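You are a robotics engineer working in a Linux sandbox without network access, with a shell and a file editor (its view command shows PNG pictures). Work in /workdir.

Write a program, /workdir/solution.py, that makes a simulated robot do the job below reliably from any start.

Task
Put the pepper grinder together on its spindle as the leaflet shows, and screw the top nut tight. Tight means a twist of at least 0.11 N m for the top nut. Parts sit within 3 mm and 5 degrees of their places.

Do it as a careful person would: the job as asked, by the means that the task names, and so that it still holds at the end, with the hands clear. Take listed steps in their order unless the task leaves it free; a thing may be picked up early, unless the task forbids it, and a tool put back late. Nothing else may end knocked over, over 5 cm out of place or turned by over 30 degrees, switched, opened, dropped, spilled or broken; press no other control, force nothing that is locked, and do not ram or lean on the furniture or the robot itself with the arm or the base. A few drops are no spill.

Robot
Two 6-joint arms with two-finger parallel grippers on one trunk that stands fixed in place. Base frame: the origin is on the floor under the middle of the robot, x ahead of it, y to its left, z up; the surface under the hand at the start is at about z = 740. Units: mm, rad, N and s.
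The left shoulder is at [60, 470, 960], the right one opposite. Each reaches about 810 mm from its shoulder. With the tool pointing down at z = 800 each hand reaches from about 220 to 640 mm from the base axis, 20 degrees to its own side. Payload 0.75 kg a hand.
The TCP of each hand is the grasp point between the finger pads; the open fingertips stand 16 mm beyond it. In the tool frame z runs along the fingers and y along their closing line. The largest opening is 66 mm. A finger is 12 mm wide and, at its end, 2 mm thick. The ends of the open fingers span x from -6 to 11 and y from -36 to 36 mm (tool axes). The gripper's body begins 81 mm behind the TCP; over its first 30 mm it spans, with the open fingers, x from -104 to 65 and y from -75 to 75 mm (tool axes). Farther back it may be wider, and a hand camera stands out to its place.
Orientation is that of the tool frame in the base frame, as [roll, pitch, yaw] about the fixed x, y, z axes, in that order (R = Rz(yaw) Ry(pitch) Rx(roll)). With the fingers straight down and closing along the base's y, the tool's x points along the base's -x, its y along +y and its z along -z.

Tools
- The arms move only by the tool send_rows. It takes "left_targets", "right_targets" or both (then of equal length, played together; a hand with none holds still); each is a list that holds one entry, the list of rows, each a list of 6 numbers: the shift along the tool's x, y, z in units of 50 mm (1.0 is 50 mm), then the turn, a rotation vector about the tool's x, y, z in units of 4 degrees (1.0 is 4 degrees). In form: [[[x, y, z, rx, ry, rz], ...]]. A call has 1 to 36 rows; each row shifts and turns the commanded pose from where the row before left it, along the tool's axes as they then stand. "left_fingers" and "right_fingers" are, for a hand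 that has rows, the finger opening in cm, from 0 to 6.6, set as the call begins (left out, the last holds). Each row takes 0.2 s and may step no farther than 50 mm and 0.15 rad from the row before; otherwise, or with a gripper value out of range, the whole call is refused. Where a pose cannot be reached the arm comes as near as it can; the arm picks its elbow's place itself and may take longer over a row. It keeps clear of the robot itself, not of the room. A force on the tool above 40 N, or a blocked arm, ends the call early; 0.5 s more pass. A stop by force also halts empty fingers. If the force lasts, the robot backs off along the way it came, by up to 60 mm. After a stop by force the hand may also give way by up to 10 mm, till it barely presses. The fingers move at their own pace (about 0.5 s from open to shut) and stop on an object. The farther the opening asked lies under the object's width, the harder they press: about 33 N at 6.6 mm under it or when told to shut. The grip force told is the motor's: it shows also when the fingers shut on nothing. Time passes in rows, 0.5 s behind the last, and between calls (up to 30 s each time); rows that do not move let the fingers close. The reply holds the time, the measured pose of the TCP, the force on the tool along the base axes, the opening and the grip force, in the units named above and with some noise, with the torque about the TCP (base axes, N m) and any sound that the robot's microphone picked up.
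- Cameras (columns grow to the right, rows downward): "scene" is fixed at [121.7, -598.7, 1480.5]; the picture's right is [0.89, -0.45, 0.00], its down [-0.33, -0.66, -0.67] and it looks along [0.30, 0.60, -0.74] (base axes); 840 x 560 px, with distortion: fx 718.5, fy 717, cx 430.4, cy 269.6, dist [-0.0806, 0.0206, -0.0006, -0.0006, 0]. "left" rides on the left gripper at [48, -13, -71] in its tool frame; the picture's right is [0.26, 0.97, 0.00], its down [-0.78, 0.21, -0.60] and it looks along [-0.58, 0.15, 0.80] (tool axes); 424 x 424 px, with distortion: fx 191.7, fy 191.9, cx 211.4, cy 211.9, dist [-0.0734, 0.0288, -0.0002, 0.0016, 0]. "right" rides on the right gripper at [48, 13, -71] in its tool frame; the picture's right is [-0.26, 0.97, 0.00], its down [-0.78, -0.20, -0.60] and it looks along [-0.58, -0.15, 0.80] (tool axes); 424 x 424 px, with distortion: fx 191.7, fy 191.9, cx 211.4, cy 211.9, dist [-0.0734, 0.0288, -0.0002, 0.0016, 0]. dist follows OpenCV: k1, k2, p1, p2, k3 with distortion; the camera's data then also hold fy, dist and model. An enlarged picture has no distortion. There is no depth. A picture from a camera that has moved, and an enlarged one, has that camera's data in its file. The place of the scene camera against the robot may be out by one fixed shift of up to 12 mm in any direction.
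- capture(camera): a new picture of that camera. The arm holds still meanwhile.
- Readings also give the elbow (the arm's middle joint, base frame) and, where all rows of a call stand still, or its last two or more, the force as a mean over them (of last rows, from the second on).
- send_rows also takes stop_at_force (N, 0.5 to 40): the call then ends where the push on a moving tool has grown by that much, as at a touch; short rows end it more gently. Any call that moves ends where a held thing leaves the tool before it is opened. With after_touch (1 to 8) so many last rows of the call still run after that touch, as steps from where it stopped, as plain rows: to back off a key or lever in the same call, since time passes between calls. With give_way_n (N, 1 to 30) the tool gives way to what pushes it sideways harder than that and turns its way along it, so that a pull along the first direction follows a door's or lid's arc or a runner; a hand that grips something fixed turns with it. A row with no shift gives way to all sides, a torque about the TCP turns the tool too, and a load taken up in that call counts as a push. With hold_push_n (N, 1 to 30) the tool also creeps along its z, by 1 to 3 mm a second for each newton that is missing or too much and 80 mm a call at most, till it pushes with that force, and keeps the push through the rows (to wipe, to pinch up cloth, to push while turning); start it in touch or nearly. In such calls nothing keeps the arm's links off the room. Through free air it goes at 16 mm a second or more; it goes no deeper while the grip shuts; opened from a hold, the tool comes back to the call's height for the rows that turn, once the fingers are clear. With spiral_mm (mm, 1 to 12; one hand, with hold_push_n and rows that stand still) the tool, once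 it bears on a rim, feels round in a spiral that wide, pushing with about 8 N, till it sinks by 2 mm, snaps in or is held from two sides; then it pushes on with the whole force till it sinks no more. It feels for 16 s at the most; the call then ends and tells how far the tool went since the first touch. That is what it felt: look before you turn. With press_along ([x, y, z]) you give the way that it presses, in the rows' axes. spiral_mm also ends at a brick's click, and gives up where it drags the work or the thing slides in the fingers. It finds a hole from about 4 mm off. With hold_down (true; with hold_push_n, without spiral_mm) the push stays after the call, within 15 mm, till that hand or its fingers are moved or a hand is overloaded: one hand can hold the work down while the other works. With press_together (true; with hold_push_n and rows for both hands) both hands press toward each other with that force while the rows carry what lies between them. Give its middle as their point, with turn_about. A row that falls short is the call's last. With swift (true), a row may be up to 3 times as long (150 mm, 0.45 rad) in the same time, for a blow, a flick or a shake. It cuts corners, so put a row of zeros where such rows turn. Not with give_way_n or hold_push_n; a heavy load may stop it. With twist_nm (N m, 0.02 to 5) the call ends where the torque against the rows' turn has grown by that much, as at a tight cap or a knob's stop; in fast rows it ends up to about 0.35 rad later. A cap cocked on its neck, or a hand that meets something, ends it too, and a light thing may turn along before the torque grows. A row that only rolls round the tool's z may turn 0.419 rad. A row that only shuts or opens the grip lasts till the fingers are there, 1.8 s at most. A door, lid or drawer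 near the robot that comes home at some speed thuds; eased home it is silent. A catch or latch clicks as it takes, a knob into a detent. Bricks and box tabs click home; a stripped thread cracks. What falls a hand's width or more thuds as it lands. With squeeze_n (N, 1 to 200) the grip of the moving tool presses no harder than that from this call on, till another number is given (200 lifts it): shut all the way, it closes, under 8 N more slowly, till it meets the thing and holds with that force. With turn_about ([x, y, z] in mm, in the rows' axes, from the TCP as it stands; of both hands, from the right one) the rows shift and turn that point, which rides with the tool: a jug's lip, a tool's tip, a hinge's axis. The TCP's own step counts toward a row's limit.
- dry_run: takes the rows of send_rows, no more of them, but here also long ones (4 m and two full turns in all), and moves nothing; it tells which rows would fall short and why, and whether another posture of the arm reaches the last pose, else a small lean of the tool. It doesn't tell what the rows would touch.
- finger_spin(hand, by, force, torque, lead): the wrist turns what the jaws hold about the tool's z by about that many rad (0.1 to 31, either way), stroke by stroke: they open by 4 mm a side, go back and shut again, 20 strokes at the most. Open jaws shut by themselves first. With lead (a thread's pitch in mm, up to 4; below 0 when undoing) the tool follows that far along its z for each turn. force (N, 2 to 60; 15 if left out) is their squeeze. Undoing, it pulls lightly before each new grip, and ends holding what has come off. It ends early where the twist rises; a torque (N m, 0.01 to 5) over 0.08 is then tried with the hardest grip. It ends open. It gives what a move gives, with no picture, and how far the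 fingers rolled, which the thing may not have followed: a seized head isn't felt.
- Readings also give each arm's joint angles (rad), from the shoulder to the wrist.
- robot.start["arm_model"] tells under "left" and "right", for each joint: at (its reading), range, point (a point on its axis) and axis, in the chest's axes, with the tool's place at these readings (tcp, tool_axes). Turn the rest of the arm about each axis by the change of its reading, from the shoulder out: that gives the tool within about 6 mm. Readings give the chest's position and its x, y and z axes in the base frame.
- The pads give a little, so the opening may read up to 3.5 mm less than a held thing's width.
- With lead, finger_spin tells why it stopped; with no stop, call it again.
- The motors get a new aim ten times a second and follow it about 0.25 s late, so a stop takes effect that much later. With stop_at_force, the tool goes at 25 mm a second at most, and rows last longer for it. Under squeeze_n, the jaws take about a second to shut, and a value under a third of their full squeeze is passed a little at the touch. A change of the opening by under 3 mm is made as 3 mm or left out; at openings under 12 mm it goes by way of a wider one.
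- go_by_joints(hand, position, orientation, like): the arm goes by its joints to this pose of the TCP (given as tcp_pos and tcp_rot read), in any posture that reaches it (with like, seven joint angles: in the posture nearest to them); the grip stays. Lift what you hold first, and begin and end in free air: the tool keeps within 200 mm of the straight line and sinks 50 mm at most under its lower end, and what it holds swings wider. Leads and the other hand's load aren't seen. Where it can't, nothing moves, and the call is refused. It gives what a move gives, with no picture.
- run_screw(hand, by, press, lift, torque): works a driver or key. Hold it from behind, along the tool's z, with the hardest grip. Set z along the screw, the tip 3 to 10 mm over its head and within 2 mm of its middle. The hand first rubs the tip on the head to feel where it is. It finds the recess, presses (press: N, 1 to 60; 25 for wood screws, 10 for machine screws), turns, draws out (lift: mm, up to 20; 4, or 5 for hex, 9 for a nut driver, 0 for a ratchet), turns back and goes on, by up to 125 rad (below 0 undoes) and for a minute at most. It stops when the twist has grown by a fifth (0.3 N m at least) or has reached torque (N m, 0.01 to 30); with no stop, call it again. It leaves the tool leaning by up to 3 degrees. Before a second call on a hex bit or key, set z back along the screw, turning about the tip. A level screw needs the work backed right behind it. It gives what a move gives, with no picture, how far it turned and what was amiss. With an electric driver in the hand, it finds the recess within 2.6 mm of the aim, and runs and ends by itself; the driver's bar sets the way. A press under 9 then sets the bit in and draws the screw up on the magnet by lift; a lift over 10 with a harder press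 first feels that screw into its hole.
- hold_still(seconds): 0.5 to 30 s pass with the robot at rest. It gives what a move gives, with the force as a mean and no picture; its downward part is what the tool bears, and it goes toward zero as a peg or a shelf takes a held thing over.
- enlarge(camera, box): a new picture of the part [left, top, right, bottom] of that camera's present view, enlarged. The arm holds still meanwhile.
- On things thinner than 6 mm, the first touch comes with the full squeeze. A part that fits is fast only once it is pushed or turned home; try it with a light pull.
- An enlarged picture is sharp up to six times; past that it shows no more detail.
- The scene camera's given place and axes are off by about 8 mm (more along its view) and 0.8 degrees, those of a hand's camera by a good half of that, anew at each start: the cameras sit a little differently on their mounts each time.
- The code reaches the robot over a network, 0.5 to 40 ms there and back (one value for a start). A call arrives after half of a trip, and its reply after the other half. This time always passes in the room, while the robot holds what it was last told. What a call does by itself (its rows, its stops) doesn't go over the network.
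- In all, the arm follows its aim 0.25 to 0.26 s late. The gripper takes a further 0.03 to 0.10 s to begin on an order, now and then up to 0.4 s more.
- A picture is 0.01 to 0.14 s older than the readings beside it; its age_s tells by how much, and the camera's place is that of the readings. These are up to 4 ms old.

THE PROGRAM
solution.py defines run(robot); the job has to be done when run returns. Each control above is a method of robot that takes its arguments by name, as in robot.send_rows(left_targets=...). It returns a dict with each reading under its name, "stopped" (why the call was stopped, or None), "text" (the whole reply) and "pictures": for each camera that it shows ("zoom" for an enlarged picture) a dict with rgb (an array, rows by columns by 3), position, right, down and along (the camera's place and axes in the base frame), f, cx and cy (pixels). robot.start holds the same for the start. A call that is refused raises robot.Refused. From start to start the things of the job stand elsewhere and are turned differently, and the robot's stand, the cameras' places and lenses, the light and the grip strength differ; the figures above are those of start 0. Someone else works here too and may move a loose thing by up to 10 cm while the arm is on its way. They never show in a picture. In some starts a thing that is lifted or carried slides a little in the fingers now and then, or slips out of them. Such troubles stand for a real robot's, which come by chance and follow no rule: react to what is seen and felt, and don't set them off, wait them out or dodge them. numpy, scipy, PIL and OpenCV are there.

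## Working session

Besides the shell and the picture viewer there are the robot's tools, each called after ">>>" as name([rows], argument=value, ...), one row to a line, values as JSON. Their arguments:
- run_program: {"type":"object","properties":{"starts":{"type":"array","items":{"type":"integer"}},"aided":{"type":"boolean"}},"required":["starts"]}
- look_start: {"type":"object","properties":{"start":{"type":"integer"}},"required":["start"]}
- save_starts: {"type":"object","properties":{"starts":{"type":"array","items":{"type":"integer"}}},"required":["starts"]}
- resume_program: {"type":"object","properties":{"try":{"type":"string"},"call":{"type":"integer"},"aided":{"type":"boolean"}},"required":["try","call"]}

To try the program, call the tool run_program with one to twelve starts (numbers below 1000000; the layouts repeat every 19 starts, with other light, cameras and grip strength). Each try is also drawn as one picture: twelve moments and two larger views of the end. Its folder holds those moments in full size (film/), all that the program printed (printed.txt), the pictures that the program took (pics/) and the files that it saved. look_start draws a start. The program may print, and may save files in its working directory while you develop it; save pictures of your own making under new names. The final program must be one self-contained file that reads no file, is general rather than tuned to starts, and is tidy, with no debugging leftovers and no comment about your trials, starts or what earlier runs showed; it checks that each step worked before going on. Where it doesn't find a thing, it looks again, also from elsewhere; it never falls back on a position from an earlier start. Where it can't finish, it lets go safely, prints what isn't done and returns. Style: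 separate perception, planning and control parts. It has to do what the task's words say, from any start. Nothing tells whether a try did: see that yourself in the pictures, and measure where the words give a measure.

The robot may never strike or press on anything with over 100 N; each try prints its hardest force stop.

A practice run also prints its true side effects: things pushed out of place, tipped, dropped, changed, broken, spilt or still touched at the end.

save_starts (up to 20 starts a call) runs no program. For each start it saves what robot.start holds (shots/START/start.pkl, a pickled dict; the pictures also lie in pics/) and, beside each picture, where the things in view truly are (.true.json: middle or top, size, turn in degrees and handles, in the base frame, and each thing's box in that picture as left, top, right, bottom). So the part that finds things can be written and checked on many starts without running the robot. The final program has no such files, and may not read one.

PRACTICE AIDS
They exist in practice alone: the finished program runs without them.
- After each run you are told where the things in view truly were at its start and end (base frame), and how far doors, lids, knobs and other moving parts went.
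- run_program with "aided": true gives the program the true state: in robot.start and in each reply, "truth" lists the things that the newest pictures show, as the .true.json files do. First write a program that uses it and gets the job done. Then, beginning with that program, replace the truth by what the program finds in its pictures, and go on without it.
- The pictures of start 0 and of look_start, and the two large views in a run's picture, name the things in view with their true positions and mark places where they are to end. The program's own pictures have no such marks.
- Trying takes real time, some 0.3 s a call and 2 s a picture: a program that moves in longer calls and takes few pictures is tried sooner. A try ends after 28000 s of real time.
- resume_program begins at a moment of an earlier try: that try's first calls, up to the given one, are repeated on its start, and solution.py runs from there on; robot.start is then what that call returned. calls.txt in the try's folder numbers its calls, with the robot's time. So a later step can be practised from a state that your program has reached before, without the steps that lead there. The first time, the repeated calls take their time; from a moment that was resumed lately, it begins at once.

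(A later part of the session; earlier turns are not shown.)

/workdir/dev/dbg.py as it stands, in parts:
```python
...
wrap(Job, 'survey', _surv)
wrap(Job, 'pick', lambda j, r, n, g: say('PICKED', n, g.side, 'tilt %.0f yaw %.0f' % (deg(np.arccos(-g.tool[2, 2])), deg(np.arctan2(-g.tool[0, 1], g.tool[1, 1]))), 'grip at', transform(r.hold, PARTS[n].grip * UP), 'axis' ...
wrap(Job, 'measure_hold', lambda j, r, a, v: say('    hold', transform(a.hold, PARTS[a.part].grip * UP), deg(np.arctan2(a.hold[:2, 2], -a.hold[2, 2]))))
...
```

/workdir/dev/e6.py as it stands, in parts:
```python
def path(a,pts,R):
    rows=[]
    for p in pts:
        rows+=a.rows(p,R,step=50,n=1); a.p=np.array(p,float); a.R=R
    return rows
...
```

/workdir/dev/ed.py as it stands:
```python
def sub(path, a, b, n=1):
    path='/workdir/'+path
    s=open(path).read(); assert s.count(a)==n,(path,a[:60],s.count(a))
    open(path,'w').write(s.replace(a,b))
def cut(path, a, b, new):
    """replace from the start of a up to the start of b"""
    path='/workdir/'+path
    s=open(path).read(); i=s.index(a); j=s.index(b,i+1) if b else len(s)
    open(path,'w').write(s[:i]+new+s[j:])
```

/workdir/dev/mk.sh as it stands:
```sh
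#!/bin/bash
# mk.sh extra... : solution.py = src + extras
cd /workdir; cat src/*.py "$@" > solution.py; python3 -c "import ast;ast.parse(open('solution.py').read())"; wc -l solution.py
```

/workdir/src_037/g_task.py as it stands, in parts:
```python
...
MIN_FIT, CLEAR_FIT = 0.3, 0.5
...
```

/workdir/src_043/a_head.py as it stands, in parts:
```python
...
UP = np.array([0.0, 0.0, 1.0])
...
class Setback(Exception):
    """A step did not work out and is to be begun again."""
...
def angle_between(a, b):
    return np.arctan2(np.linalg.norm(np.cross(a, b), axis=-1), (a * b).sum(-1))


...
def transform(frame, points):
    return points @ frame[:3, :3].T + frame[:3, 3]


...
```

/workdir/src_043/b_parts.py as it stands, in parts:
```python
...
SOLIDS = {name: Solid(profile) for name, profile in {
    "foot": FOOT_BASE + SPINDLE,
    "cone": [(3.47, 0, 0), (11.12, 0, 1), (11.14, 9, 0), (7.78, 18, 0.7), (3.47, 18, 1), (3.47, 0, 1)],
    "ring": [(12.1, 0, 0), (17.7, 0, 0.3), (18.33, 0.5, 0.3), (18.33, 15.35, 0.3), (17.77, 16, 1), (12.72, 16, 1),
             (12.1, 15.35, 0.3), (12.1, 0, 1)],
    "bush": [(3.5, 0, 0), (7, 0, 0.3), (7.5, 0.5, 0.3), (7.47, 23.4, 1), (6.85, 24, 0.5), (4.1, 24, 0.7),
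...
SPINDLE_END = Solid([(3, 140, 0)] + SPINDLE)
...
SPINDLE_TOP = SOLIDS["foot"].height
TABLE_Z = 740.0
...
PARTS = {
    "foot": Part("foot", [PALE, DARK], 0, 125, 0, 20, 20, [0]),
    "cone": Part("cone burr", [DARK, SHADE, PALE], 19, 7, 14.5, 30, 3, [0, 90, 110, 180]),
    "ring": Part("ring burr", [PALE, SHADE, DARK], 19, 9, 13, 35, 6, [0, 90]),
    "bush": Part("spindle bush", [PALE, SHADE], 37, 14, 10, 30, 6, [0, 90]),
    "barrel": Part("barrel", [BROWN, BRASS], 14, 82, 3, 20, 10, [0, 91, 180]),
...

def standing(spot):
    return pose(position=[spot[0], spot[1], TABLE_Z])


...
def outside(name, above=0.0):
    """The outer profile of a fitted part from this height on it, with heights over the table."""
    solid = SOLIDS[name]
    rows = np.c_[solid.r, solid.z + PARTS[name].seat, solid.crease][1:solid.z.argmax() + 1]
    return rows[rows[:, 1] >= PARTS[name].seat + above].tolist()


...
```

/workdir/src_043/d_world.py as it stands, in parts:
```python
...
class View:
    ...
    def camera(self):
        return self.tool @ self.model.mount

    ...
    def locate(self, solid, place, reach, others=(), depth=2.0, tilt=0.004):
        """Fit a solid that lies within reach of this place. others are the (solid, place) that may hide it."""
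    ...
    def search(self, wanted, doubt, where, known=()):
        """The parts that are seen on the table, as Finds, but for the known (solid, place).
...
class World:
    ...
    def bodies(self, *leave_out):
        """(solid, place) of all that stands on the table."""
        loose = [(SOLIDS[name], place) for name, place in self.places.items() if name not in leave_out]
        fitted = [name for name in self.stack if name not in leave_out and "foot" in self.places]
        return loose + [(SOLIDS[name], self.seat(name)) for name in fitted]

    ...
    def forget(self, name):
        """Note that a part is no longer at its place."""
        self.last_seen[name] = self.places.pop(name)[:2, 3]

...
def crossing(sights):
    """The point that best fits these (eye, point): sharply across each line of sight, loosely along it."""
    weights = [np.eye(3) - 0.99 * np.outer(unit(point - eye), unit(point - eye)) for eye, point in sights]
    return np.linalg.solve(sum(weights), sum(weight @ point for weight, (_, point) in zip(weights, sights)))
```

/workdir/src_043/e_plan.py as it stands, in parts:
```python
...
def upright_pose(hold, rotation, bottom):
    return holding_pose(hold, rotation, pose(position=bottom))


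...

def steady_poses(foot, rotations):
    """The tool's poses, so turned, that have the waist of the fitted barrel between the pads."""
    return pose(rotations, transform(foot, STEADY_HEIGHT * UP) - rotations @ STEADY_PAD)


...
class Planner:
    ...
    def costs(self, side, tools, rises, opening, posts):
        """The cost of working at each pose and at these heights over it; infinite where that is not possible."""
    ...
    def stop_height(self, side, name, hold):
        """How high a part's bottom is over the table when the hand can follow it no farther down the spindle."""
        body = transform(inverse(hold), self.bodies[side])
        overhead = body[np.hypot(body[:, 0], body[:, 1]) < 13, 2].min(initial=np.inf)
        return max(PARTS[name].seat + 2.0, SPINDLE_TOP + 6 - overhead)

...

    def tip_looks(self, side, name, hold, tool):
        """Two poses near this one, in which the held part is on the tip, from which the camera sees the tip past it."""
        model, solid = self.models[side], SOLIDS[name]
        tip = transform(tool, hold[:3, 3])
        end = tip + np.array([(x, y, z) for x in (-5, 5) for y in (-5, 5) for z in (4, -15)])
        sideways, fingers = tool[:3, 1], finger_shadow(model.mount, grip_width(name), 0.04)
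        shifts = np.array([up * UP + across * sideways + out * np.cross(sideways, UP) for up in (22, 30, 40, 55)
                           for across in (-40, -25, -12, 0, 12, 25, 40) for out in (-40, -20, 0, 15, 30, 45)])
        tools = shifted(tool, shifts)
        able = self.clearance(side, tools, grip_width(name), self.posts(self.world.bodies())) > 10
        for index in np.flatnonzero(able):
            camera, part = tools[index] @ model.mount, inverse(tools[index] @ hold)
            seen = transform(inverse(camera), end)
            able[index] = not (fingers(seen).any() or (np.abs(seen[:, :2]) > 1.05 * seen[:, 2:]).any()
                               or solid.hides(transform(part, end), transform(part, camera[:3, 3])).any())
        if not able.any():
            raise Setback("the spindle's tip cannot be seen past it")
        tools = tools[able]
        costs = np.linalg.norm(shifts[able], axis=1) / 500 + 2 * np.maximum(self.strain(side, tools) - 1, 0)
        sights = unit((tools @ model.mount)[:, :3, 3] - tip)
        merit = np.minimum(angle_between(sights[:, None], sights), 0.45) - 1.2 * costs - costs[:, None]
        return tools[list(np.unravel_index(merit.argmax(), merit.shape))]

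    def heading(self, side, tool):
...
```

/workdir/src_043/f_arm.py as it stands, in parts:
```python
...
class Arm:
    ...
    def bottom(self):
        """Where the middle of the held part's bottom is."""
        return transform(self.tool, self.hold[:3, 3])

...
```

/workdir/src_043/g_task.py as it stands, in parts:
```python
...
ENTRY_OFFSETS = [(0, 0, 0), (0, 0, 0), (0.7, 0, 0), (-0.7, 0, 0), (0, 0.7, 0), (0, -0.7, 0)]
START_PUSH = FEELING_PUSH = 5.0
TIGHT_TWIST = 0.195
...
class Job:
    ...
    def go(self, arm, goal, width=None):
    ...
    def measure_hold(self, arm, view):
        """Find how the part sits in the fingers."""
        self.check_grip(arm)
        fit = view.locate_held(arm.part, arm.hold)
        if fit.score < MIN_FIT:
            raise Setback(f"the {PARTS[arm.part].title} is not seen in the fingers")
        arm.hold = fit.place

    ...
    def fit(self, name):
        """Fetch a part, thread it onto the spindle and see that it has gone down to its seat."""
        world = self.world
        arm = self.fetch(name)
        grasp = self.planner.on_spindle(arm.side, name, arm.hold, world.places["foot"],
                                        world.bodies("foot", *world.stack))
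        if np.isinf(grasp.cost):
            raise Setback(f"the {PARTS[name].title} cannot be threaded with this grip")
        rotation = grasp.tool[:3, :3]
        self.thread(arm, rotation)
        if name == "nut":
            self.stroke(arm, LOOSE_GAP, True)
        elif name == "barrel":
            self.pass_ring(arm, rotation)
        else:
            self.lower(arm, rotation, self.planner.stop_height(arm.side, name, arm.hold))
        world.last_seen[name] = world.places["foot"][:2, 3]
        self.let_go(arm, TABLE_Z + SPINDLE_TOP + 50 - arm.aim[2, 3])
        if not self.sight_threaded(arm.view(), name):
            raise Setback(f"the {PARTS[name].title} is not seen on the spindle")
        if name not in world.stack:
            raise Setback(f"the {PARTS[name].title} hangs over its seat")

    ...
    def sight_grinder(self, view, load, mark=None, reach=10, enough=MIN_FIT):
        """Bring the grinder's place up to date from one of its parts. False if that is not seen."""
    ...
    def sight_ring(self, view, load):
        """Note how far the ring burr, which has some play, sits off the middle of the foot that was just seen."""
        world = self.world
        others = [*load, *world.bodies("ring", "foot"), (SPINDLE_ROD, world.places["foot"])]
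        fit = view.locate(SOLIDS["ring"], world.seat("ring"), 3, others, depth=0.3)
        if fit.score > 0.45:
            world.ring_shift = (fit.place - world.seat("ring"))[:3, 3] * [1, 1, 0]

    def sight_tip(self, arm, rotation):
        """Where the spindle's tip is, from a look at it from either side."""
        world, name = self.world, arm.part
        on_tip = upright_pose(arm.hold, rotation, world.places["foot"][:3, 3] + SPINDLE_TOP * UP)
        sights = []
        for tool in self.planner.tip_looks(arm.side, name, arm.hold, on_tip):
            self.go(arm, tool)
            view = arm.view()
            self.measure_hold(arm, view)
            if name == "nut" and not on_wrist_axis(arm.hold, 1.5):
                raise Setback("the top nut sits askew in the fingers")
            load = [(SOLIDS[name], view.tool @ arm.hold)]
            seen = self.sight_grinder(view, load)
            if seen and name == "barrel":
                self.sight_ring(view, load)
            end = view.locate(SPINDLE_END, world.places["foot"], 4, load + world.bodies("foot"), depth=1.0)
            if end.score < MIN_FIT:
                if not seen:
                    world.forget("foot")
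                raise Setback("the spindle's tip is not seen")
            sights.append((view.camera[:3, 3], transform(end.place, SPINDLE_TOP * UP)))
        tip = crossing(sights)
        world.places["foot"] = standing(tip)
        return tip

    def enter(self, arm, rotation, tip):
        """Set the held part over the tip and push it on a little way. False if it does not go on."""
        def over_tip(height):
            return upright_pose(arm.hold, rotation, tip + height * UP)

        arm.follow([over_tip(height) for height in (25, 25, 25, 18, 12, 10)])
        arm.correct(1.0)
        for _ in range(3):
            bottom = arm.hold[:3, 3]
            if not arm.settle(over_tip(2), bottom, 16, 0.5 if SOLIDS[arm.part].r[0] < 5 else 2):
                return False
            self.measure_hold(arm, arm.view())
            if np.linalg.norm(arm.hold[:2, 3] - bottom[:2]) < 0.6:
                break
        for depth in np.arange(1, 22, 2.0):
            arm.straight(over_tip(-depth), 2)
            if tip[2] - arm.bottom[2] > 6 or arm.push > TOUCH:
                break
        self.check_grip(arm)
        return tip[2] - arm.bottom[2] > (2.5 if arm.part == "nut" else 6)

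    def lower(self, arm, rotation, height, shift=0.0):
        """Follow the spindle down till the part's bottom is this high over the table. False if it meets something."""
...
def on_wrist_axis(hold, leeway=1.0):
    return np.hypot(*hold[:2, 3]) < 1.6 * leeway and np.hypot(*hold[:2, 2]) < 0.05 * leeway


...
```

```bash
cd /workdir && cat > dev/t_scores.py <<'E'
import re,glob,sys,numpy as np,collections
np.set_printoptions(precision=2,suppress=True,linewidth=200)
S=collections.defaultdict(list)
for f in sorted(glob.glob('/workdir/runs/0[3-9]*/out.txt')):
    run=f.split('/')[-2]
    if run[:3] < (sys.argv[1] if len(sys.argv)>1 else '036'): continue
    last=None
    for l in open(f):
        m=re.search(r'locate (\w*) (\w+) (\S+) \[(.*?)\] d \[(.*?)\]',l)
        if m and m[1] not in('find','locate_threaded'):
            e=(float(m[3]),run,l.split()[0],np.array(m[5].split(),float))
            k=(m[1],m[2])
            if m[1]=='measure_hold' and last==k and S[k][-1][1]==run and int(e[2])-int(S[k][-1][2])<3: S[k][-1]=max(S[k][-1],e,key=lambda x:x[0])
            else: S[k].append(e)
            last=k
        else: last=None
        m=re.search(r'SEAT (\w+) (\S+) \[(.*?)\]',l)
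        if m and float(m[2])>0.35: S[('SEAT',m[1])].append((float(m[2]),run,l.split()[0],np.array(m[3].split(),float)))
for k,v in sorted(S.items()):
    s=np.array([x[0] for x in v]); print(k,len(s),np.percentile(s,[0,2,10,50]),*['\n      %.2f %s %s %s'%x for x in v if 0.22<x[0]<0.47][:6])
E
python3 dev/t_scores.py
```

```text
('', 'barrel') 3 [0.31 0.33 0.39 0.73] 
      0.31 037_start8 533 [ 1.38  5.42 -2.01]
('', 'base') 13 [0.  0.  0.  0.2] 
      0.31 036_start8 422 [ -2.41 -11.51   5.3 ] 
      0.31 036_start8 435 [-3.24 -8.38  3.  ] 
      0.46 037_start8 534 [-0.92  0.34 -0.01]
('', 'head') 1 [0.52 0.52 0.52 0.52]
('SEAT', 'barrel') 50 [0.44 0.59 0.68 0.73] 
      0.44 044_start51 402 [-3.21 -5.71 -4.88]
('SEAT', 'bush') 41 [0.6  0.6  0.65 0.71]
('SEAT', 'collar') 38 [0.65 0.66 0.67 0.73]
('SEAT', 'cone') 41 [0.67 0.68 0.71 0.74]
('SEAT', 'guide') 41 [0.75 0.75 0.76 0.8 ]
('SEAT', 'head') 46 [0.38 0.41 0.42 0.65] 
      0.42 038_start16 418 [ 0.42  1.09 -0.96] 
      0.42 038_start16 419 [ 1.91  1.13 -2.97] 
      0.41 038_start16 441 [ 1.4  -0.8  -0.26] 
      0.42 038_start16 441 [ 1.79 -0.16  0.9 ] 
      0.38 038_start16 494 [-0.4   0.02 -0.98] 
      0.41 038_start16 494 [-0.47  0.39 -1.42]
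('SEAT', 'nut') 37 [0.61 0.62 0.65 0.71]
('SEAT', 'ring') 47 [0.36 0.37 0.45 0.79] 
      0.36 044_start53 317 [ -2.19   1.41 144.67] 
      0.37 044_start53 365 [-3.56  6.49 -6.68] 
      0.37 044_start53 388 [ 1.91 -5.03 -2.4 ] 
      0.40 044_start53 393 [  1.91  -0.35 -12.34] 
      0.38 044_start53 393 [ 1.54 -1.75 -9.88]
('look_at', 'barrel') 71 [0.08 0.12 0.67 0.75]
('look_at', 'base') 67 [0.01 0.73 0.77 0.79]
('look_at', 'bush') 46 [0.67 0.71 0.74 0.78]
('look_at', 'collar') 46 [0.28 0.6  0.66 0.73] 
      0.28 040_start25 404 [12.12  2.37 -1.24]
('look_at', 'cone') 52 [0.7  0.71 0.74 0.8 ]
('look_at', 'guide') 51 [0.05 0.07 0.79 0.87]
('look_at', 'head') 56 [0.14 0.54 0.61 0.67]
('look_at', 'nut') 86 [0.17 0.33 0.53 0.62] 
      0.38 040_start21 503 [ 0.12 -0.84  0.08]
('look_at', 'ring') 55 [0.03 0.11 0.71 0.77]
('measure_hold', 'barrel') 296 [0.33 0.6  0.69 0.79] 
      0.44 037_start8 562 [ 0.42 -0.48 -0.13] 
      0.33 041_start32 523 [-0.31  0.47 -0.26]
('measure_hold', 'base') 66 [0.72 0.72 0.76 0.78]
('measure_hold', 'bush') 168 [0.73 0.76 0.81 0.88]
('measure_hold', 'collar') 165 [0.68 0.71 0.77 0.83]
('measure_hold', 'cone') 182 [0.45 0.85 0.88 0.91] 
      0.45 038_start15 148 [1.69 3.38 2.14]
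('measure_hold', 'guide') 176 [0.64 0.7  0.78 0.9 ]
('measure_hold', 'head') 182 [0.55 0.59 0.62 0.67]
('measure_hold', 'nut') 206 [0.5  0.55 0.61 0.77]
('measure_hold', 'ring') 178 [0.65 0.75 0.79 0.85]
('pass_ring', 'base') 48 [0.19 0.19 0.47 0.66] 
      0.28 038_start18 348 [-2.54  0.69  3.6 ]
('sight_nut', 'head') 338 [0.46 0.52 0.56 0.65] 
      0.46 040_start23 574 [-0.79 -0.62 -0.15]
('sight_nut', 'nut') 338 [0.51 0.56 0.61 0.67]
('sight_tip', 'barrel') 82 [0.6  0.62 0.69 0.74]
('sight_tip', 'base') 351 [0.   0.16 0.45 0.77] 
      0.25 036_start8 386 [-0.86  0.57  0.53] 
      0.23 037_start8 366 [ 0.19  1.85 -0.02] 
      0.31 037_start8 371 [ 0.2   1.56 -0.52] 
      0.46 038_start19 283 [-0.05  1.15  0.02] 
      0.38 039_start16 307 [ 1.49 -0.12  1.2 ] 
      0.46 039_start22 324 [ 0.51 -1.39  0.09]
('sight_tip', 'guide') 84 [0.73 0.75 0.78 0.83]
('sight_tip', 'head') 162 [0.46 0.49 0.54 0.62] 
      0.46 039_start38 583 [ 0.39  0.08 -1.17]
('sight_tip', 'ring') 88 [0.34 0.42 0.67 0.84] 
      0.45 040_start29 315 [-1.3  -1.28  0.36] 
      0.38 042_start28 320 [-0.88  1.32 -0.49] 
      0.34 043_start41 337 [-0.97  0.18 -0.22] 
      0.43 043_start42 319 [ 0.31 -0.82  0.01]
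('sight_tip', 'tip') 679 [0.07 0.62 0.69 0.79] 
      0.36 039_start15 223 [5.15 0.03 0.01] 
      0.34 044_start53 215 [ 5.45  1.41 -0.63]
('steady', 'all') 37 [0.44 0.46 0.5  0.59] 
      0.44 043_start42 593 [ 1.72  4.96 -1.25]
```

```bash
cd /workdir && python3 - <<'E'
import sys; sys.path.insert(0,'dev')
from ed import *
sub('src/e_plan.py','''    def tip_looks(self, side, name, hold, tool):
        """Two poses near this one, in which the held part is on the tip, from which the camera sees the tip past it."""
''','''    def tip_look(self, side, name, hold, tool, eyes):
        """A pose near this one, in which the held part is on the tip, from which the camera sees the tip past it.

        It is well aside from the eyes that have looked before, or if there are none, from a good second look.
        """
''',1)
sub('src/e_plan.py','''        merit = np.minimum(angle_between(sights[:, None], sights), 0.45) - 1.2 * costs - costs[:, None]
        return tools[list(np.unravel_index(merit.argmax(), merit.shape))]
''','''        asides = np.minimum(angle_between(sights[:, None], np.array(eyes) - tip if eyes else sights), 0.45)
        merit = asides.min(1) - 1.2 * costs if eyes else (asides - 1.2 * costs).max(1) - costs
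        return tools[merit.argmax()]
''',1)
sub('src/e_plan.py','''def steady_poses(''','''def captive_height(name):
    """How low a part's bottom must be over the table for the part to stay on the spindle when it is let go."""
    solid = SOLIDS[name]
    return SPINDLE_TOP - 8 - (0 if is_snug(name) else solid.height)


def steady_poses(''',1)
sub('src/b_parts.py','''def standing(spot):''','''def is_snug(name):
    """Whether a part's bore is hardly wider than the spindle."""
    return bool(SOLIDS[name].r[0] < 5)


def standing(spot):''',1)
sub('src/e_plan.py','''    solid = SOLIDS[name]
    return SPINDLE_TOP - 8 - (0 if is_snug(name) else solid.height)
''','''    return SPINDLE_TOP - 8 - (0 if is_snug(name) else SOLIDS[name].height)
''',1)
sub('src/g_task.py','0.5 if SOLIDS[arm.part].r[0] < 5 else 2','0.5 if is_snug(arm.part) else 2',1)
sub('src/g_task.py','''            self.lower(arm, rotation, self.planner.stop_height(arm.side, name, arm.hold))
        world.last_seen''','''            self.lower(arm, rotation, self.planner.stop_height(arm.side, name, arm.hold))
            if arm.bottom[2] > TABLE_Z + captive_height(name):
                raise Setback(f"the {PARTS[name].title} has stuck at the spindle's tip")
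        world.last_seen''',1)
cut('src/g_task.py','    def sight_tip(self','    def enter(self','''    def sight_tip(self, arm, rotation):
        """Where the spindle's tip is, from two looks at it that agree."""
        world, eyes, sights = self.world, [], []
        for _ in range(5):
            on_tip = upright_pose(arm.hold, rotation, world.places["foot"][:3, 3] + SPINDLE_TOP * UP)
            self.go(arm, self.planner.tip_look(arm.side, arm.part, arm.hold, on_tip, eyes))
            view = arm.view()
            eyes.append(view.camera[:3, 3])
            end = self.sight_spindle(arm, view)
            if end.score > CLEAR_FIT:
                point = transform(end.place, SPINDLE_TOP * UP)
                agreeing = [sight for sight in sights if np.linalg.norm(sight[1] - point) < TIP_AGREEMENT]
                sights.append((eyes[-1], point))
                if agreeing:
                    tip = crossing(agreeing + sights[-1:])
                    world.places["foot"] = standing(tip)
                    return tip
        raise Setback("the spindle's tip is not seen clearly")

    def sight_spindle(self, arm, view):
        """Fit the spindle's end, once the held part and the grinder have been found in the view."""
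        world, name = self.world, arm.part
        self.measure_hold(arm, view)
        if name == "nut" and not on_wrist_axis(arm.hold, 1.5):
            raise Setback("the top nut sits askew in the fingers")
        load = [(SOLIDS[name], view.tool @ arm.hold)]
        seen = self.sight_grinder(view, load)
        if seen and name == "barrel":
            self.sight_ring(view, load)
        end = view.locate(SPINDLE_END, world.places["foot"], 4, load + world.bodies("foot"), depth=1.0)
        if end.score < MIN_FIT and not seen:
            world.forget("foot")
            raise Setback("the foot is not where it was")
        return end

''')
sub('src/g_task.py','''START_PUSH = ''','''TIP_AGREEMENT = 3.0
START_PUSH = ''',1)
E
sed -n '/def sight_tip/,/def enter/p' src/g_task.py | head -5; awk 'length>120 {print FILENAME": "FNR}' src/*.py; grep -n -B12 -A14 "SEAT barrel 0.44" runs/044_start51/out.txt | cut -c1-180
```

```text
    def sight_tip(self, arm, rotation):
        """Where the spindle's tip is, from two looks at it that agree."""
        world, eyes, sights = self.world, [], []
        for _ in range(5):
            on_tip = upright_pose(arm.hold, rotation, world.places["foot"][:3, 3] + SPINDLE_TOP * UP)
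337-396     locate measure_hold barrel 0.43 [381.59 -45.15 804.35] d [-0.54 -0.91  2.62] tilt 0.9
338-397     locate measure_hold barrel 0.80 [380.89 -45.76 802.19] d [-0.03  0.01  0.19] tilt 0.1
339-397     locate measure_hold barrel 0.43 [382.63 -44.1  801.08] d [ 0.55  0.76 -0.59] tilt 1.0
340-398     locate measure_hold barrel 0.48 [380.06 -46.5  798.56] d [ 0.19  0.16 -0.96] tilt 0.3
341-398     hold [3.35 0.27 8.66] [-20.89  -0.46]
342-399       r let_go rows 2 [382.65 -44.25 846.09] miss [ 0.1 -0.1 -0. ] [-0.  -0.   0.1] F [2. 3. 1.] op 65.9
343-400       r let_go rows 8 [381.44 -46.76 945.26] miss [ -1.11  -2.62 -11.74] [-1.2  0.8 -0.4] F [ 2.  2. -7.] op 65.9
344-402     locate locate_threaded barrel 0.22 [380.74 -44.62 801.64] d [-2.89 -3.26  0.14] tilt 0.2
345-402     locate locate_threaded barrel 0.44 [380.61 -46.65 796.62] d [-0.14 -2.04 -5.03] tilt 0.3
346-402     locate locate_threaded barrel 0.47 [379.72 -46.58 800.94] d [-0.63 -0.34  1.  ] tilt 0.4
347-402     locate locate_threaded barrel 0.47 [379.72 -46.74 800.98] d [-0.87 -0.45  1.16] tilt 0.6
348-402     locate locate_threaded barrel 0.49 [379.71 -46.9  800.99] d [-0.5  -0.38 -1.83] tilt 0.9
349:402 SEAT barrel 0.44 [-3.21 -5.71 -4.88] ([375.0, -49.0, 801.0], 0) ([375.0, -49.0, 823.0], 0)
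350-403     locate  barrel 0.75 [377.83 -49.29 799.82] d [-5.81 -7.94 -1.68] tilt 0.4
351-403       true ('foot', 375, -49, 823, -10, 0) ('nut', 469, -217, 750, -51, 0)
352-403     locate locate_threaded barrel 0.75 [377.82 -49.3  799.82] d [ 0.02  0.29 -0.  ] tilt 0.4
353-403     locate locate_threaded barrel 0.73 [377.83 -49.3  799.78] d [ 0.   -0.   -0.03] tilt 0.0
354-403 SEAT barrel 0.73 [-0.01 -0.03 -0.04] ([375.0, -49.0, 801.0], 0) ([375.0, -49.0, 823.0], 0)
355-403 SNAP guide
356-404       r go rows 11 [503.63 -53.74 806.55] miss [-3.04  2.53  1.21] [0.1 0.2 0. ] F [-13. -10.   2.] op 65.9
357-406     locate look_at guide 0.90 [506.67 -52.93 746.74] d [-0.49  0.47 -0.76] tilt 0.1
358-407       r take rows 3 [508.3  -54.56 777.47] miss [2.17 1.2  4.89] [ 0.6 -0.2  0. ] F [1. 0. 4.] op 65.9
359-408       r settle rows 5 [507.08 -57.07 763.48] miss [ 0.93 -1.31 -1.11] [ 0.  -0.1  0.2] F [-2. -2.  4.] op 65.9
360-409       r settle rows 5 [506.4  -58.26 762.97] miss [ 0.26 -2.5  -1.61] [-0.4  0.4 -0.5] F [-6. -4.  3.] op 65.9
361-410       r settle rows 5 [506.4  -56.85 763.27] miss [ 0.25 -1.09 -1.31] [-0.4  0.3 -0.2] F [-13.  -9.   4.] op 65.9
362-411       r settle rows 5 [506.29 -56.04 763.1 ] miss [ 0.14 -0.28 -1.49] [-0.4  0.  -0. ] F [-9. -8.  3.] op 65.9
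363-412       r settle rows 5 [505.15 -55.28 760.68] miss [-1.    0.49 -3.91] [ 0.1 -0.1  0.4] F [4. 3. 2.] op 65.9
```

```bash
cd /workdir && sed -i 's/deg(np.arccos(-g.tool\[2, 2\]))/deg(np.arccos(min(-g.tool[2, 2], 1)))/' dev/dbg.py && dev/mk.sh dev/dbg.py && rm -rf src_045 && cp -r src src_045
```

```text
2415 solution.py
```

>>> run_program(starts=[53,56,57,58,59,60,61,62], aided=true)

```text
start 53: the program ran to its end; ended at 851 s after 789 calls; force stops 0; side effects: none; picture: runs/045_start53/film.png
truly, at the start (base frame, mm): pepper grinder foot middle [371.0, -146.0, 823.0], turned -6.0 degrees; cone burr middle [327.0, 167.0, 749.0], turned -135.0 degrees; ring burr middle [511.0, -186.0, 748.0], turned 136.0 degrees; spindle bush middle [457.0, 250.0, 752.0], turned -142.0 degrees; pepper grinder barrel middle [431.0, 33.0, 787.0], turned -170.0 degrees; spindle guide middle [360.0, -32.0, 747.0], turned 179.0 degrees; pepper grinder head middle [336.0, 46.0, 756.0], turned -54.0 degrees; brass collar middle [299.0, -32.0, 744.0], turned -138.0 degrees; top nut middle [506.0, 49.0, 750.0], turned -28.0 degrees; leaflet middle [674.0, -15.0, 873.0], turned -90.0 degrees
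truly, at the end (base frame, mm): pepper grinder foot middle [368.0, -145.0, 823.0], turned -58.0 degrees; pepper grinder barrel middle [367.0, -145.0, 801.0], turned 170.0 degrees; spindle guide middle [368.0, -145.0, 849.0], turned -93.0 degrees; pepper grinder head middle [368.0, -145.0, 873.0], turned -64.0 degrees; brass collar middle [368.0, -145.0, 893.0], turned -67.0 degrees; top nut middle [368.0, -145.0, 907.0], turned -159.0 degrees
Setback: the ring burr is not where it was
The grinder is together and its top nut is tight.

start 56: the program ran to its end; ended at 767 s after 685 calls; force stops 0; side effects: none; picture: runs/045_start56/film.png
truly, at the start (base frame, mm): pepper grinder foot middle [300.0, 93.0, 823.0], turned -21.0 degrees; cone burr middle [328.0, 310.0, 749.0], turned -52.0 degrees; ring burr middle [302.0, 12.0, 748.0], turned 130.0 degrees; spindle bush middle [431.0, -73.0, 752.0], turned 82.0 degrees; pepper grinder barrel middle [381.0, 111.0, 787.0], turned -89.0 degrees; spindle guide middle [445.0, -143.0, 747.0], turned 28.0 degrees; pepper grinder head middle [415.0, 33.0, 756.0], turned 21.0 degrees; brass collar middle [300.0, -153.0, 744.0], turned 48.0 degrees; top nut middle [269.0, -220.0, 750.0], turned -138.0 degrees; leaflet middle [624.0, -65.0, 873.0], turned -90.0 degrees; leaflet middle [616.0, 360.0, 873.0], turned 90.0 degrees
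truly, at the end (base frame, mm): pepper grinder foot middle [367.0, -36.0, 823.0], turned -50.0 degrees; pepper grinder barrel middle [367.0, -35.0, 801.0], turned -65.0 degrees; spindle guide middle [367.0, -35.0, 849.0], turned 7.0 degrees; pepper grinder head middle [367.0, -35.0, 873.0], turned 47.0 degrees; brass collar middle [367.0, -35.0, 893.0], turned 145.0 degrees; top nut middle [367.0, -36.0, 907.0], turned 171.0 degrees; leaflet middle [616.0, 360.0, 873.0], turned 90.0 degrees
The grinder is together and its top nut is tight.

start 57: the program ran to its end; ended at 813 s after 776 calls; force stops 0; side effects: none; picture: runs/045_start57/film.png
truly, at the start (base frame, mm): pepper grinder foot middle [365.0, -232.0, 823.0], turned 71.0 degrees; cone burr middle [375.0, 82.0, 749.0], turned -31.0 degrees; ring burr middle [383.0, 151.0, 748.0], turned 47.0 degrees; spindle bush middle [439.0, 180.0, 752.0], turned -103.0 degrees; pepper grinder barrel middle [354.0, -19.0, 787.0], turned 121.0 degrees; spindle guide middle [459.0, -281.0, 747.0], turned -118.0 degrees; pepper grinder head middle [455.0, -135.0, 756.0], turned -163.0 degrees; brass collar middle [534.0, 24.0, 744.0], turned -46.0 degrees; top nut middle [462.0, -18.0, 750.0], turned 127.0 degrees; leaflet middle [674.0, -165.0, 873.0], turned -90.0 degrees; leaflet middle [666.0, 260.0, 873.0], turned 90.0 degrees
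truly, at the end (base frame, mm): pepper grinder foot middle [450.0, 103.0, 823.0], turned 47.0 degrees; pepper grinder barrel middle [450.0, 104.0, 801.0], turned 139.0 degrees; spindle guide middle [450.0, 103.0, 849.0], turned -161.0 degrees; pepper grinder head middle [450.0, 103.0, 873.0], turned -145.0 degrees; brass collar middle [450.0, 103.0, 893.0], turned -61.0 degrees; top nut middle [450.0, 103.0, 907.0], turned 158.0 degrees
Setback: the spindle guide hangs over its seat
Setback: the head cannot be threaded with this grip
The grinder is together and its top nut is tight.

start 58: the program ran to its end; ended at 793 s after 727 calls; force stops 0; side effects: none; picture: runs/045_start58/film.png
truly, at the start (base frame, mm): pepper grinder foot middle [432.0, -123.0, 823.0], turned 78.0 degrees; cone burr middle [454.0, 38.0, 749.0], turned -13.0 degrees; ring burr middle [349.0, 104.0, 748.0], turned 73.0 degrees; spindle bush middle [337.0, 22.0, 752.0], turned 64.0 degrees; pepper grinder barrel middle [424.0, 141.0, 787.0], turned 17.0 degrees; spindle guide middle [276.0, -190.0, 747.0], turned -118.0 degrees; pepper grinder head middle [367.0, 280.0, 756.0], turned -106.0 degrees; brass collar middle [475.0, -243.0, 744.0], turned 159.0 degrees; top nut middle [382.0, -19.0, 750.0], turned 21.0 degrees; leaflet middle [624.0, -65.0, 873.0], turned -90.0 degrees
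truly, at the end (base frame, mm): pepper grinder foot middle [389.0, -93.0, 823.0], turned 65.0 degrees; pepper grinder barrel middle [389.0, -92.0, 801.0], turned 43.0 degrees; spindle guide middle [389.0, -93.0, 849.0], turned 170.0 degrees; pepper grinder head middle [389.0, -93.0, 873.0], turned -56.0 degrees; brass collar middle [389.0, -93.0, 893.0], turned -143.0 degrees; top nut middle [389.0, -93.0, 907.0], turned -90.0 degrees; leaflet middle [616.0, 360.0, 873.0], turned 90.0 degrees
The grinder is together and its top nut is tight.

start 59: the program ran to its end; ended at 775 s after 734 calls; force stops 0; side effects: none; picture: runs/045_start59/film.png
truly, at the start (base frame, mm): pepper grinder foot middle [340.0, 161.0, 823.0], turned -146.0 degrees; cone burr middle [486.0, 37.0, 749.0], turned -58.0 degrees; ring burr middle [481.0, -183.0, 748.0], turned 147.0 degrees; spindle bush middle [462.0, 176.0, 752.0], turned -172.0 degrees; pepper grinder barrel middle [448.0, 416.0, 787.0], turned 173.0 degrees; spindle guide middle [392.0, -183.0, 747.0], turned -133.0 degrees; pepper grinder head middle [497.0, 320.0, 756.0], turned 5.0 degrees; brass collar middle [535.0, -28.0, 744.0], turned -61.0 degrees; top nut middle [532.0, 136.0, 750.0], turned 123.0 degrees; leaflet middle [674.0, -15.0, 873.0], turned -90.0 degrees; leaflet middle [666.0, 410.0, 873.0], turned 90.0 degrees
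truly, at the end (base frame, mm): pepper grinder foot middle [374.0, 44.0, 823.0], turned 161.0 degrees; pepper grinder barrel middle [375.0, 44.0, 801.0], turned 86.0 degrees; spindle guide middle [375.0, 45.0, 849.0], turned -172.0 degrees; pepper grinder head middle [375.0, 45.0, 873.0], turned 23.0 degrees; brass collar middle [375.0, 45.0, 893.0], turned -34.0 degrees; top nut middle [374.0, 44.0, 907.0], turned -34.0 degrees
Setback: the foot has slid down in the fingers
Setback: the left hand was stopped on its way
Setback: the barrel slipped out of the fingers
The grinder is together and its top nut is tight.

start 60: the program ran to its end; ended at 773 s after 731 calls; force stops 0; side effects: none; picture: runs/045_start60/film.png
truly, at the start (base frame, mm): pepper grinder foot middle [451.0, -107.0, 823.0], turned 143.0 degrees; cone burr middle [337.0, -277.0, 749.0], turned -127.0 degrees; ring burr middle [452.0, 137.0, 748.0], turned -158.0 degrees; spindle bush middle [345.0, -21.0, 752.0], turned -116.0 degrees; pepper grinder barrel middle [332.0, 124.0, 787.0], turned -81.0 degrees; spindle guide middle [342.0, -117.0, 747.0], turned 50.0 degrees; pepper grinder head middle [408.0, 24.0, 756.0], turned 157.0 degrees; brass collar middle [479.0, -4.0, 744.0], turned 5.0 degrees; top nut middle [428.0, -315.0, 750.0], turned -94.0 degrees; leaflet middle [674.0, -115.0, 873.0], turned -90.0 degrees
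truly, at the end (base frame, mm): pepper grinder foot middle [431.0, -74.0, 823.0], turned 148.0 degrees; pepper grinder barrel middle [431.0, -73.0, 801.0], turned -116.0 degrees; spindle guide middle [431.0, -74.0, 849.0], turned 111.0 degrees; pepper grinder head middle [432.0, -74.0, 873.0], turned -168.0 degrees; brass collar middle [432.0, -74.0, 893.0], turned 19.0 degrees; top nut middle [431.0, -74.0, 907.0], turned -91.0 degrees
Setback: the head is not where it was
The grinder is together and its top nut is tight.

start 61: the program ran to its end; ended at 738 s after 712 calls; force stops 0; side effects: none; picture: runs/045_start61/film.png
truly, at the start (base frame, mm): pepper grinder foot middle [413.0, -79.0, 823.0], turned -168.0 degrees; cone burr middle [349.0, 215.0, 749.0], turned -23.0 degrees; ring burr middle [523.0, 2.0, 748.0], turned 78.0 degrees; spindle bush middle [309.0, -21.0, 752.0], turned 127.0 degrees; pepper grinder barrel middle [373.0, 120.0, 787.0], turned 156.0 degrees; spindle guide middle [421.0, -225.0, 747.0], turned 1.0 degrees; pepper grinder head middle [484.0, 193.0, 756.0], turned 66.0 degrees; brass collar middle [388.0, -3.0, 744.0], turned 85.0 degrees; top nut middle [423.0, 41.0, 750.0], turned -64.0 degrees; leaflet middle [674.0, -115.0, 873.0], turned -90.0 degrees; leaflet middle [666.0, 310.0, 873.0], turned 90.0 degrees
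truly, at the end (base frame, mm): pepper grinder foot middle [407.0, -83.0, 823.0], turned 178.0 degrees; pepper grinder barrel middle [407.0, -83.0, 801.0], turned 108.0 degrees; spindle guide middle [407.0, -83.0, 849.0], turned 71.0 degrees; pepper grinder head middle [407.0, -84.0, 873.0], turned -25.0 degrees; brass collar middle [407.0, -84.0, 893.0], turned 31.0 degrees; top nut middle [407.0, -83.0, 907.0], turned 175.0 degrees
The grinder is together and its top nut is tight.

start 62: the program ran to its end; ended at 685 s after 652 calls; force stops 0; side effects: none; picture: runs/045_start62/film.png
truly, at the start (base frame, mm): pepper grinder foot middle [476.0, -84.0, 823.0], turned 37.0 degrees; cone burr middle [307.0, 53.0, 749.0], turned 55.0 degrees; ring burr middle [390.0, -54.0, 748.0], turned -144.0 degrees; spindle bush middle [445.0, 101.0, 752.0], turned -66.0 degrees; pepper grinder barrel middle [399.0, 20.0, 787.0], turned -18.0 degrees; spindle guide middle [502.0, -241.0, 747.0], turned 34.0 degrees; pepper grinder head middle [364.0, 158.0, 756.0], turned 125.0 degrees; brass collar middle [381.0, -119.0, 744.0], turned 158.0 degrees; top nut middle [391.0, -325.0, 750.0], turned -14.0 degrees; leaflet middle [674.0, -115.0, 873.0], turned -90.0 degrees; leaflet middle [666.0, 310.0, 873.0], turned 90.0 degrees
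truly, at the end (base frame, mm): pepper grinder foot middle [325.0, -18.0, 823.0], turned 53.0 degrees; pepper grinder barrel middle [325.0, -18.0, 801.0], turned 21.0 degrees; spindle guide middle [326.0, -18.0, 849.0], turned 97.0 degrees; pepper grinder head middle [326.0, -18.0, 873.0], turned 46.0 degrees; brass collar middle [325.0, -18.0, 893.0], turned 107.0 degrees; top nut middle [325.0, -18.0, 907.0], turned -6.0 degrees
The grinder is together and its top nut is tight.
```

```bash
cd /workdir; python3 dev/t_tips.py 045 | head -14; grep -E "PRINT|STOPPED|SHORT|CAND|FOUND|RIGHTING|MAKEROOM|SETDOWN|PICKED|SEAT|heard|ENTER|LOWER.*False|Trace" runs/045_start57/out.txt | cut -c1-170; echo; grep -B8 -A22 "PRINT Setback: the foot" runs/045_start59/out.txt | cut -c1-170
```

```text
70
0 [ 0.59  0.51  0.31 -1.84  0.37  0.06]
1 [ 0.62  0.52  0.37 -1.81  0.45  0.11]
5 [ 0.68  0.62  0.47 -1.54  0.69  0.21]
50 [ 0.79  0.77  0.84 -0.03  1.34  0.65]
95 [0.88 0.86 1.43 2.37 2.17 1.35]
99 [0.91 0.88 1.72 2.9  2.41 3.41]
100 [0.92 0.89 1.85 3.   2.46 3.46]
('045_start53', '418', 'guide') [0.69 0.51 0.86 2.51 1.1  1.13]
('045_start53', '445', 'guide') [0.69 0.53 0.6  2.2  0.97 1.13]
('045_start53', '592', 'nut') [0.59 0.55 1.55 3.   1.07 0.78]
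collar [4.5]
guide [5.2, 49.8, 51.1]
ring [7.7]
149 PICKED foot right tilt 35 yaw 80 grip at [2.47 0.62 0.09] axis [-0.56  0.01 -0.83] ([359.0, -236.0, 850.0], 1)
149 SETDOWN foot right tilt 34 yaw 60 bank 1 at [455.  99. 866.] lean 0
175 PICKED cone left tilt 20 yaw -60 grip at [ 1.07  0.02 14.12] axis [-0.34  0.   -0.94] ([373.0, 85.0, 775.0], 1)
198   ENTER cone True
209 SEAT cone 0.73 [-0.34  0.65  1.26] ([451.0, 102.0, 768.0], 0) ([451.0, 102.0, 823.0], 0)
220 PICKED ring left tilt 35 yaw 10 grip at [ 1.9   0.06 12.92] axis [-0.58 -0.   -0.82] ([382.0, 151.0, 777.0], 1)
241   ENTER ring True
255 SEAT ring 0.78 [-1.04 -0.51  0.21] ([450.0, 101.0, 767.0], 0) ([451.0, 102.0, 823.0], 0)
264 PICKED bush left tilt 30 yaw -90 grip at [1.12 0.02 9.72] axis [-0.49 -0.01 -0.87] ([436.0, 182.0, 780.0], 0)
288   ENTER bush True
289   LOWER bush False 115.3
293 SEAT bush 0.69 [-0.52  0.72  1.56] ([450.0, 102.0, 789.0], 0) ([451.0, 102.0, 823.0], 0)
302 PICKED barrel left tilt 20 yaw -60 grip at [1.22 0.03 2.52] axis [-0.33  0.   -0.95] ([350.0, -13.0, 804.0], 1)
323   ENTER barrel True
342 SEAT barrel 0.70 [-0.21 -0.2   0.96] ([451.0, 101.0, 801.0], 0) ([451.0, 102.0, 823.0], 0)
353 PICKED guide right tilt 35 yaw 90 grip at [-0.22  0.44 16.18] axis [-0.57 -0.01 -0.82] ([456.0, -280.0, 777.0], 1)
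382   ENTER guide True
395 SEAT guide 0.86 [0.15 0.35 5.39] ([451.0, 101.0, 855.0], 5) ([451.0, 101.0, 823.0], 0)
395 PRINT Setback: the spindle guide hangs over its seat
411 PICKED guide left tilt 20 yaw -40 grip at [ 2.54  0.01 13.56] axis [-0.32 -0.06 -0.95] ([446.0, 104.0, 964.0], 4)
436   ENTER guide True
444 SEAT guide 0.77 [-0.56 -0.3   0.46] ([449.0, 104.0, 849.0], 0) ([450.0, 104.0, 823.0], 0)
454 PICKED head right tilt 35 yaw 90 grip at [1.56 0.45 9.54] axis [-0.56  0.01 -0.83] ([454.0, -137.0, 783.0], 1)
454 PRINT Setback: the head cannot be threaded with this grip
454 SETDOWN head right tilt 34 yaw 100 bank 1 at [379. -45. 762.] lean 0
477 PICKED head left tilt 20 yaw -60 grip at [ 1.58  0.05 10.14] axis [-0.31 -0.   -0.95] ([376.0, -33.0, 775.0], 1)
503   ENTER head True
504   LOWER head False 35.6
508 SEAT head 0.66 [-0.93  0.12  1.03] ([450.0, 104.0, 873.0], 0) ([450.0, 104.0, 823.0], 0)
519 PICKED collar right tilt 35 yaw 50 grip at [ 1.41  0.33 17.01] axis [-0.57  0.   -0.82] ([532.0, 24.0, 765.0], 1)
550   ENTER collar True
557 SEAT collar 0.69 [-0.23 -0.05 -0.01] ([450.0, 105.0, 893.0], 0) ([450.0, 104.0, 823.0], 0)
573 PICKED nut right tilt 20 yaw 50 grip at [-1.31  0.54 12.89] axis [-0.33 -0.   -0.94] ([458.0, -21.0, 772.0], 1)
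573 SETDOWN nut right tilt 19 yaw 60 bank -0 at [336.  50. 760.] lean 0
597 PICKED nut left tilt 0 yaw -100 grip at [ 0.07  0.01 12.49] axis [-0.  0. -1.] ([334.0, 61.0, 773.0], 2)
619   ENTER nut True
627 SEAT nut 0.76 [ 1.89 -0.46  6.55] ([452.0, 104.0, 912.0], 0) ([452.0, 104.0, 823.0], 0)
776 PRINT The grinder is together and its top nut is tight.

141       l settle rows 5 [344.93 154.04 866.86] miss [-0.27 -0.91  0.47] [-0.2 -0.1 -0.1] F [ 2. -2.  5.] op 26.0
142       l take rows 2 [345.55 154.64 866.06] miss [ 0.35 -0.31 -0.33] [-0.2 -0.1  0.1] F [ 2. -1.  6.] op 5.2
143       l pick rows 6 [341.38 156.99 891.16] miss [ -3.82   2.04 -15.24] [ 1.1  1.1 -0.1] F [ 1. -0. -8.] op 5.2
145     locate measure_hold base 0.16 [335.36 163.12 775.93] d [-2.08  1.33  0.33] tilt 0.4
145     locate measure_hold base 0.80 [336.68 162.41 750.08] d [ 0.35  0.   -1.08] tilt 1.0
145     locate measure_hold base 0.80 [336.68 162.41 750.08] d [ 0.46 -0.03 -1.7 ] tilt 0.8
145     locate measure_hold base 0.79 [336.67 162.41 750.09] d [ 0.6  -0.15 -2.44] tilt 0.8
145     hold [10.54 -0.05 24.11] [-8.48  0.05]
145 PRINT Setback: the foot has slid down in the fingers
145 SNAP foot
145 SETDOWN foot left tilt 8 yaw -20 bank 0 at [351. 154. 890.] lean 0
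146       l go rows 9 [349.33 159.2  918.79] miss [ -1.28   4.85 -11.61] [ 1.6  0.8 -0. ] F [-1.  1. -9.] op 5.5
148     locate measure_hold base 0.82 [341.1  165.01 778.01] d [-0.11 -0.36 -0.02] tilt 0.1
148     hold [10.51 -0.23 24.12] [-8.49  0.15]
149       l set_down rows 2 [353.82 150.91 913.77] miss [ 3.2  -3.57 13.36] [-1.  -0.9 -0. ] F [ 2. -1.  4.] op 5.5
150       l settle rows 5 [350.71 152.65 893.37] miss [ 0.08 -1.83 -0.05] [-0.1 -0.  -0.1] F [ 1. -2.  2.] op 5.5
151       l set_down rows 3 [350.87 152.12 890.99] miss [ 0.25 -2.36  2.57] [-0.3 -0.2 -0. ] F [ 0. -2.  9.] op 5.5
152       l let_go rows 2 [351.55 152.08 890.2 ] miss [ 0.93 -2.4   1.79] [-0.2 -0.4 -0. ] F [ 2. -2.  5.] op 26.5
153       l let_go rows 4 [348.65 155.12 925.12] miss [ -1.98   0.64 -13.29] [ 1.1  0.8 -0. ] F [ 1. -1. -7.] op 26.5
155     locate look_at base 0.80 [344.29 154.56 750.1 ] d [-0.58  1.04  0.6 ] tilt 0.1
156       l go rows 4 [349.96 153.08 908.92] miss [ 3.8  -0.82  2.96] [ 0.2 -0.2  0.1] F [ 2. -1.  5.] op 26.5
158     locate look_at base 0.80 [344.45 154.69 750.2 ] d [0.15 0.13 0.1 ] tilt 0.1
159       l take rows 3 [346.06 154.84 874.6 ] miss [-0.    1.12  0.55] [ 0.1 -0.3  0.1] F [ 2. -1.  5.] op 26.5
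160       l settle rows 5 [345.58 152.7  867.05] miss [-0.49 -1.03  1.01] [ 0.  -0.1 -0.3] F [ 2. -1.  5.] op 26.5
161       l settle rows 5 [344.32 154.24 865.12] miss [-1.75  0.51 -0.93] [ 0.   0.2 -0. ] F [ 2. -3.  4.] op 26.5
162       l settle rows 5 [346.11 153.53 865.93] miss [ 0.05 -0.2  -0.11] [-0.1  0.1  0. ] F [ 2. -2.  5.] op 26.5
163       l take rows 2 [346.4  153.99 865.65] miss [ 0.33  0.26 -0.4 ] [ 0.1 -0.1  0.2] F [ 2. -3.  7.] op 5.5
164       l pick rows 6 [342.31 158.45 887.53] miss [ -3.75   4.72 -18.52] [1.8 1.  0.4] F [  1.  -1. -11.] op 5.5
166     locate measure_hold base 0.81 [339.3  162.23 772.26] d [ 1.19 -1.24 -0.07] tilt 0.8
166     hold [ 2.04 -0.16 -0.4 ] [-9.31  0.31]
166 PICKED foot left tilt 10 yaw -20 grip at [ 2.04 -0.16 -0.4 ] axis [-0.16  0.01 -0.99] ([337.0, 165.0, 846.0], 1)
```

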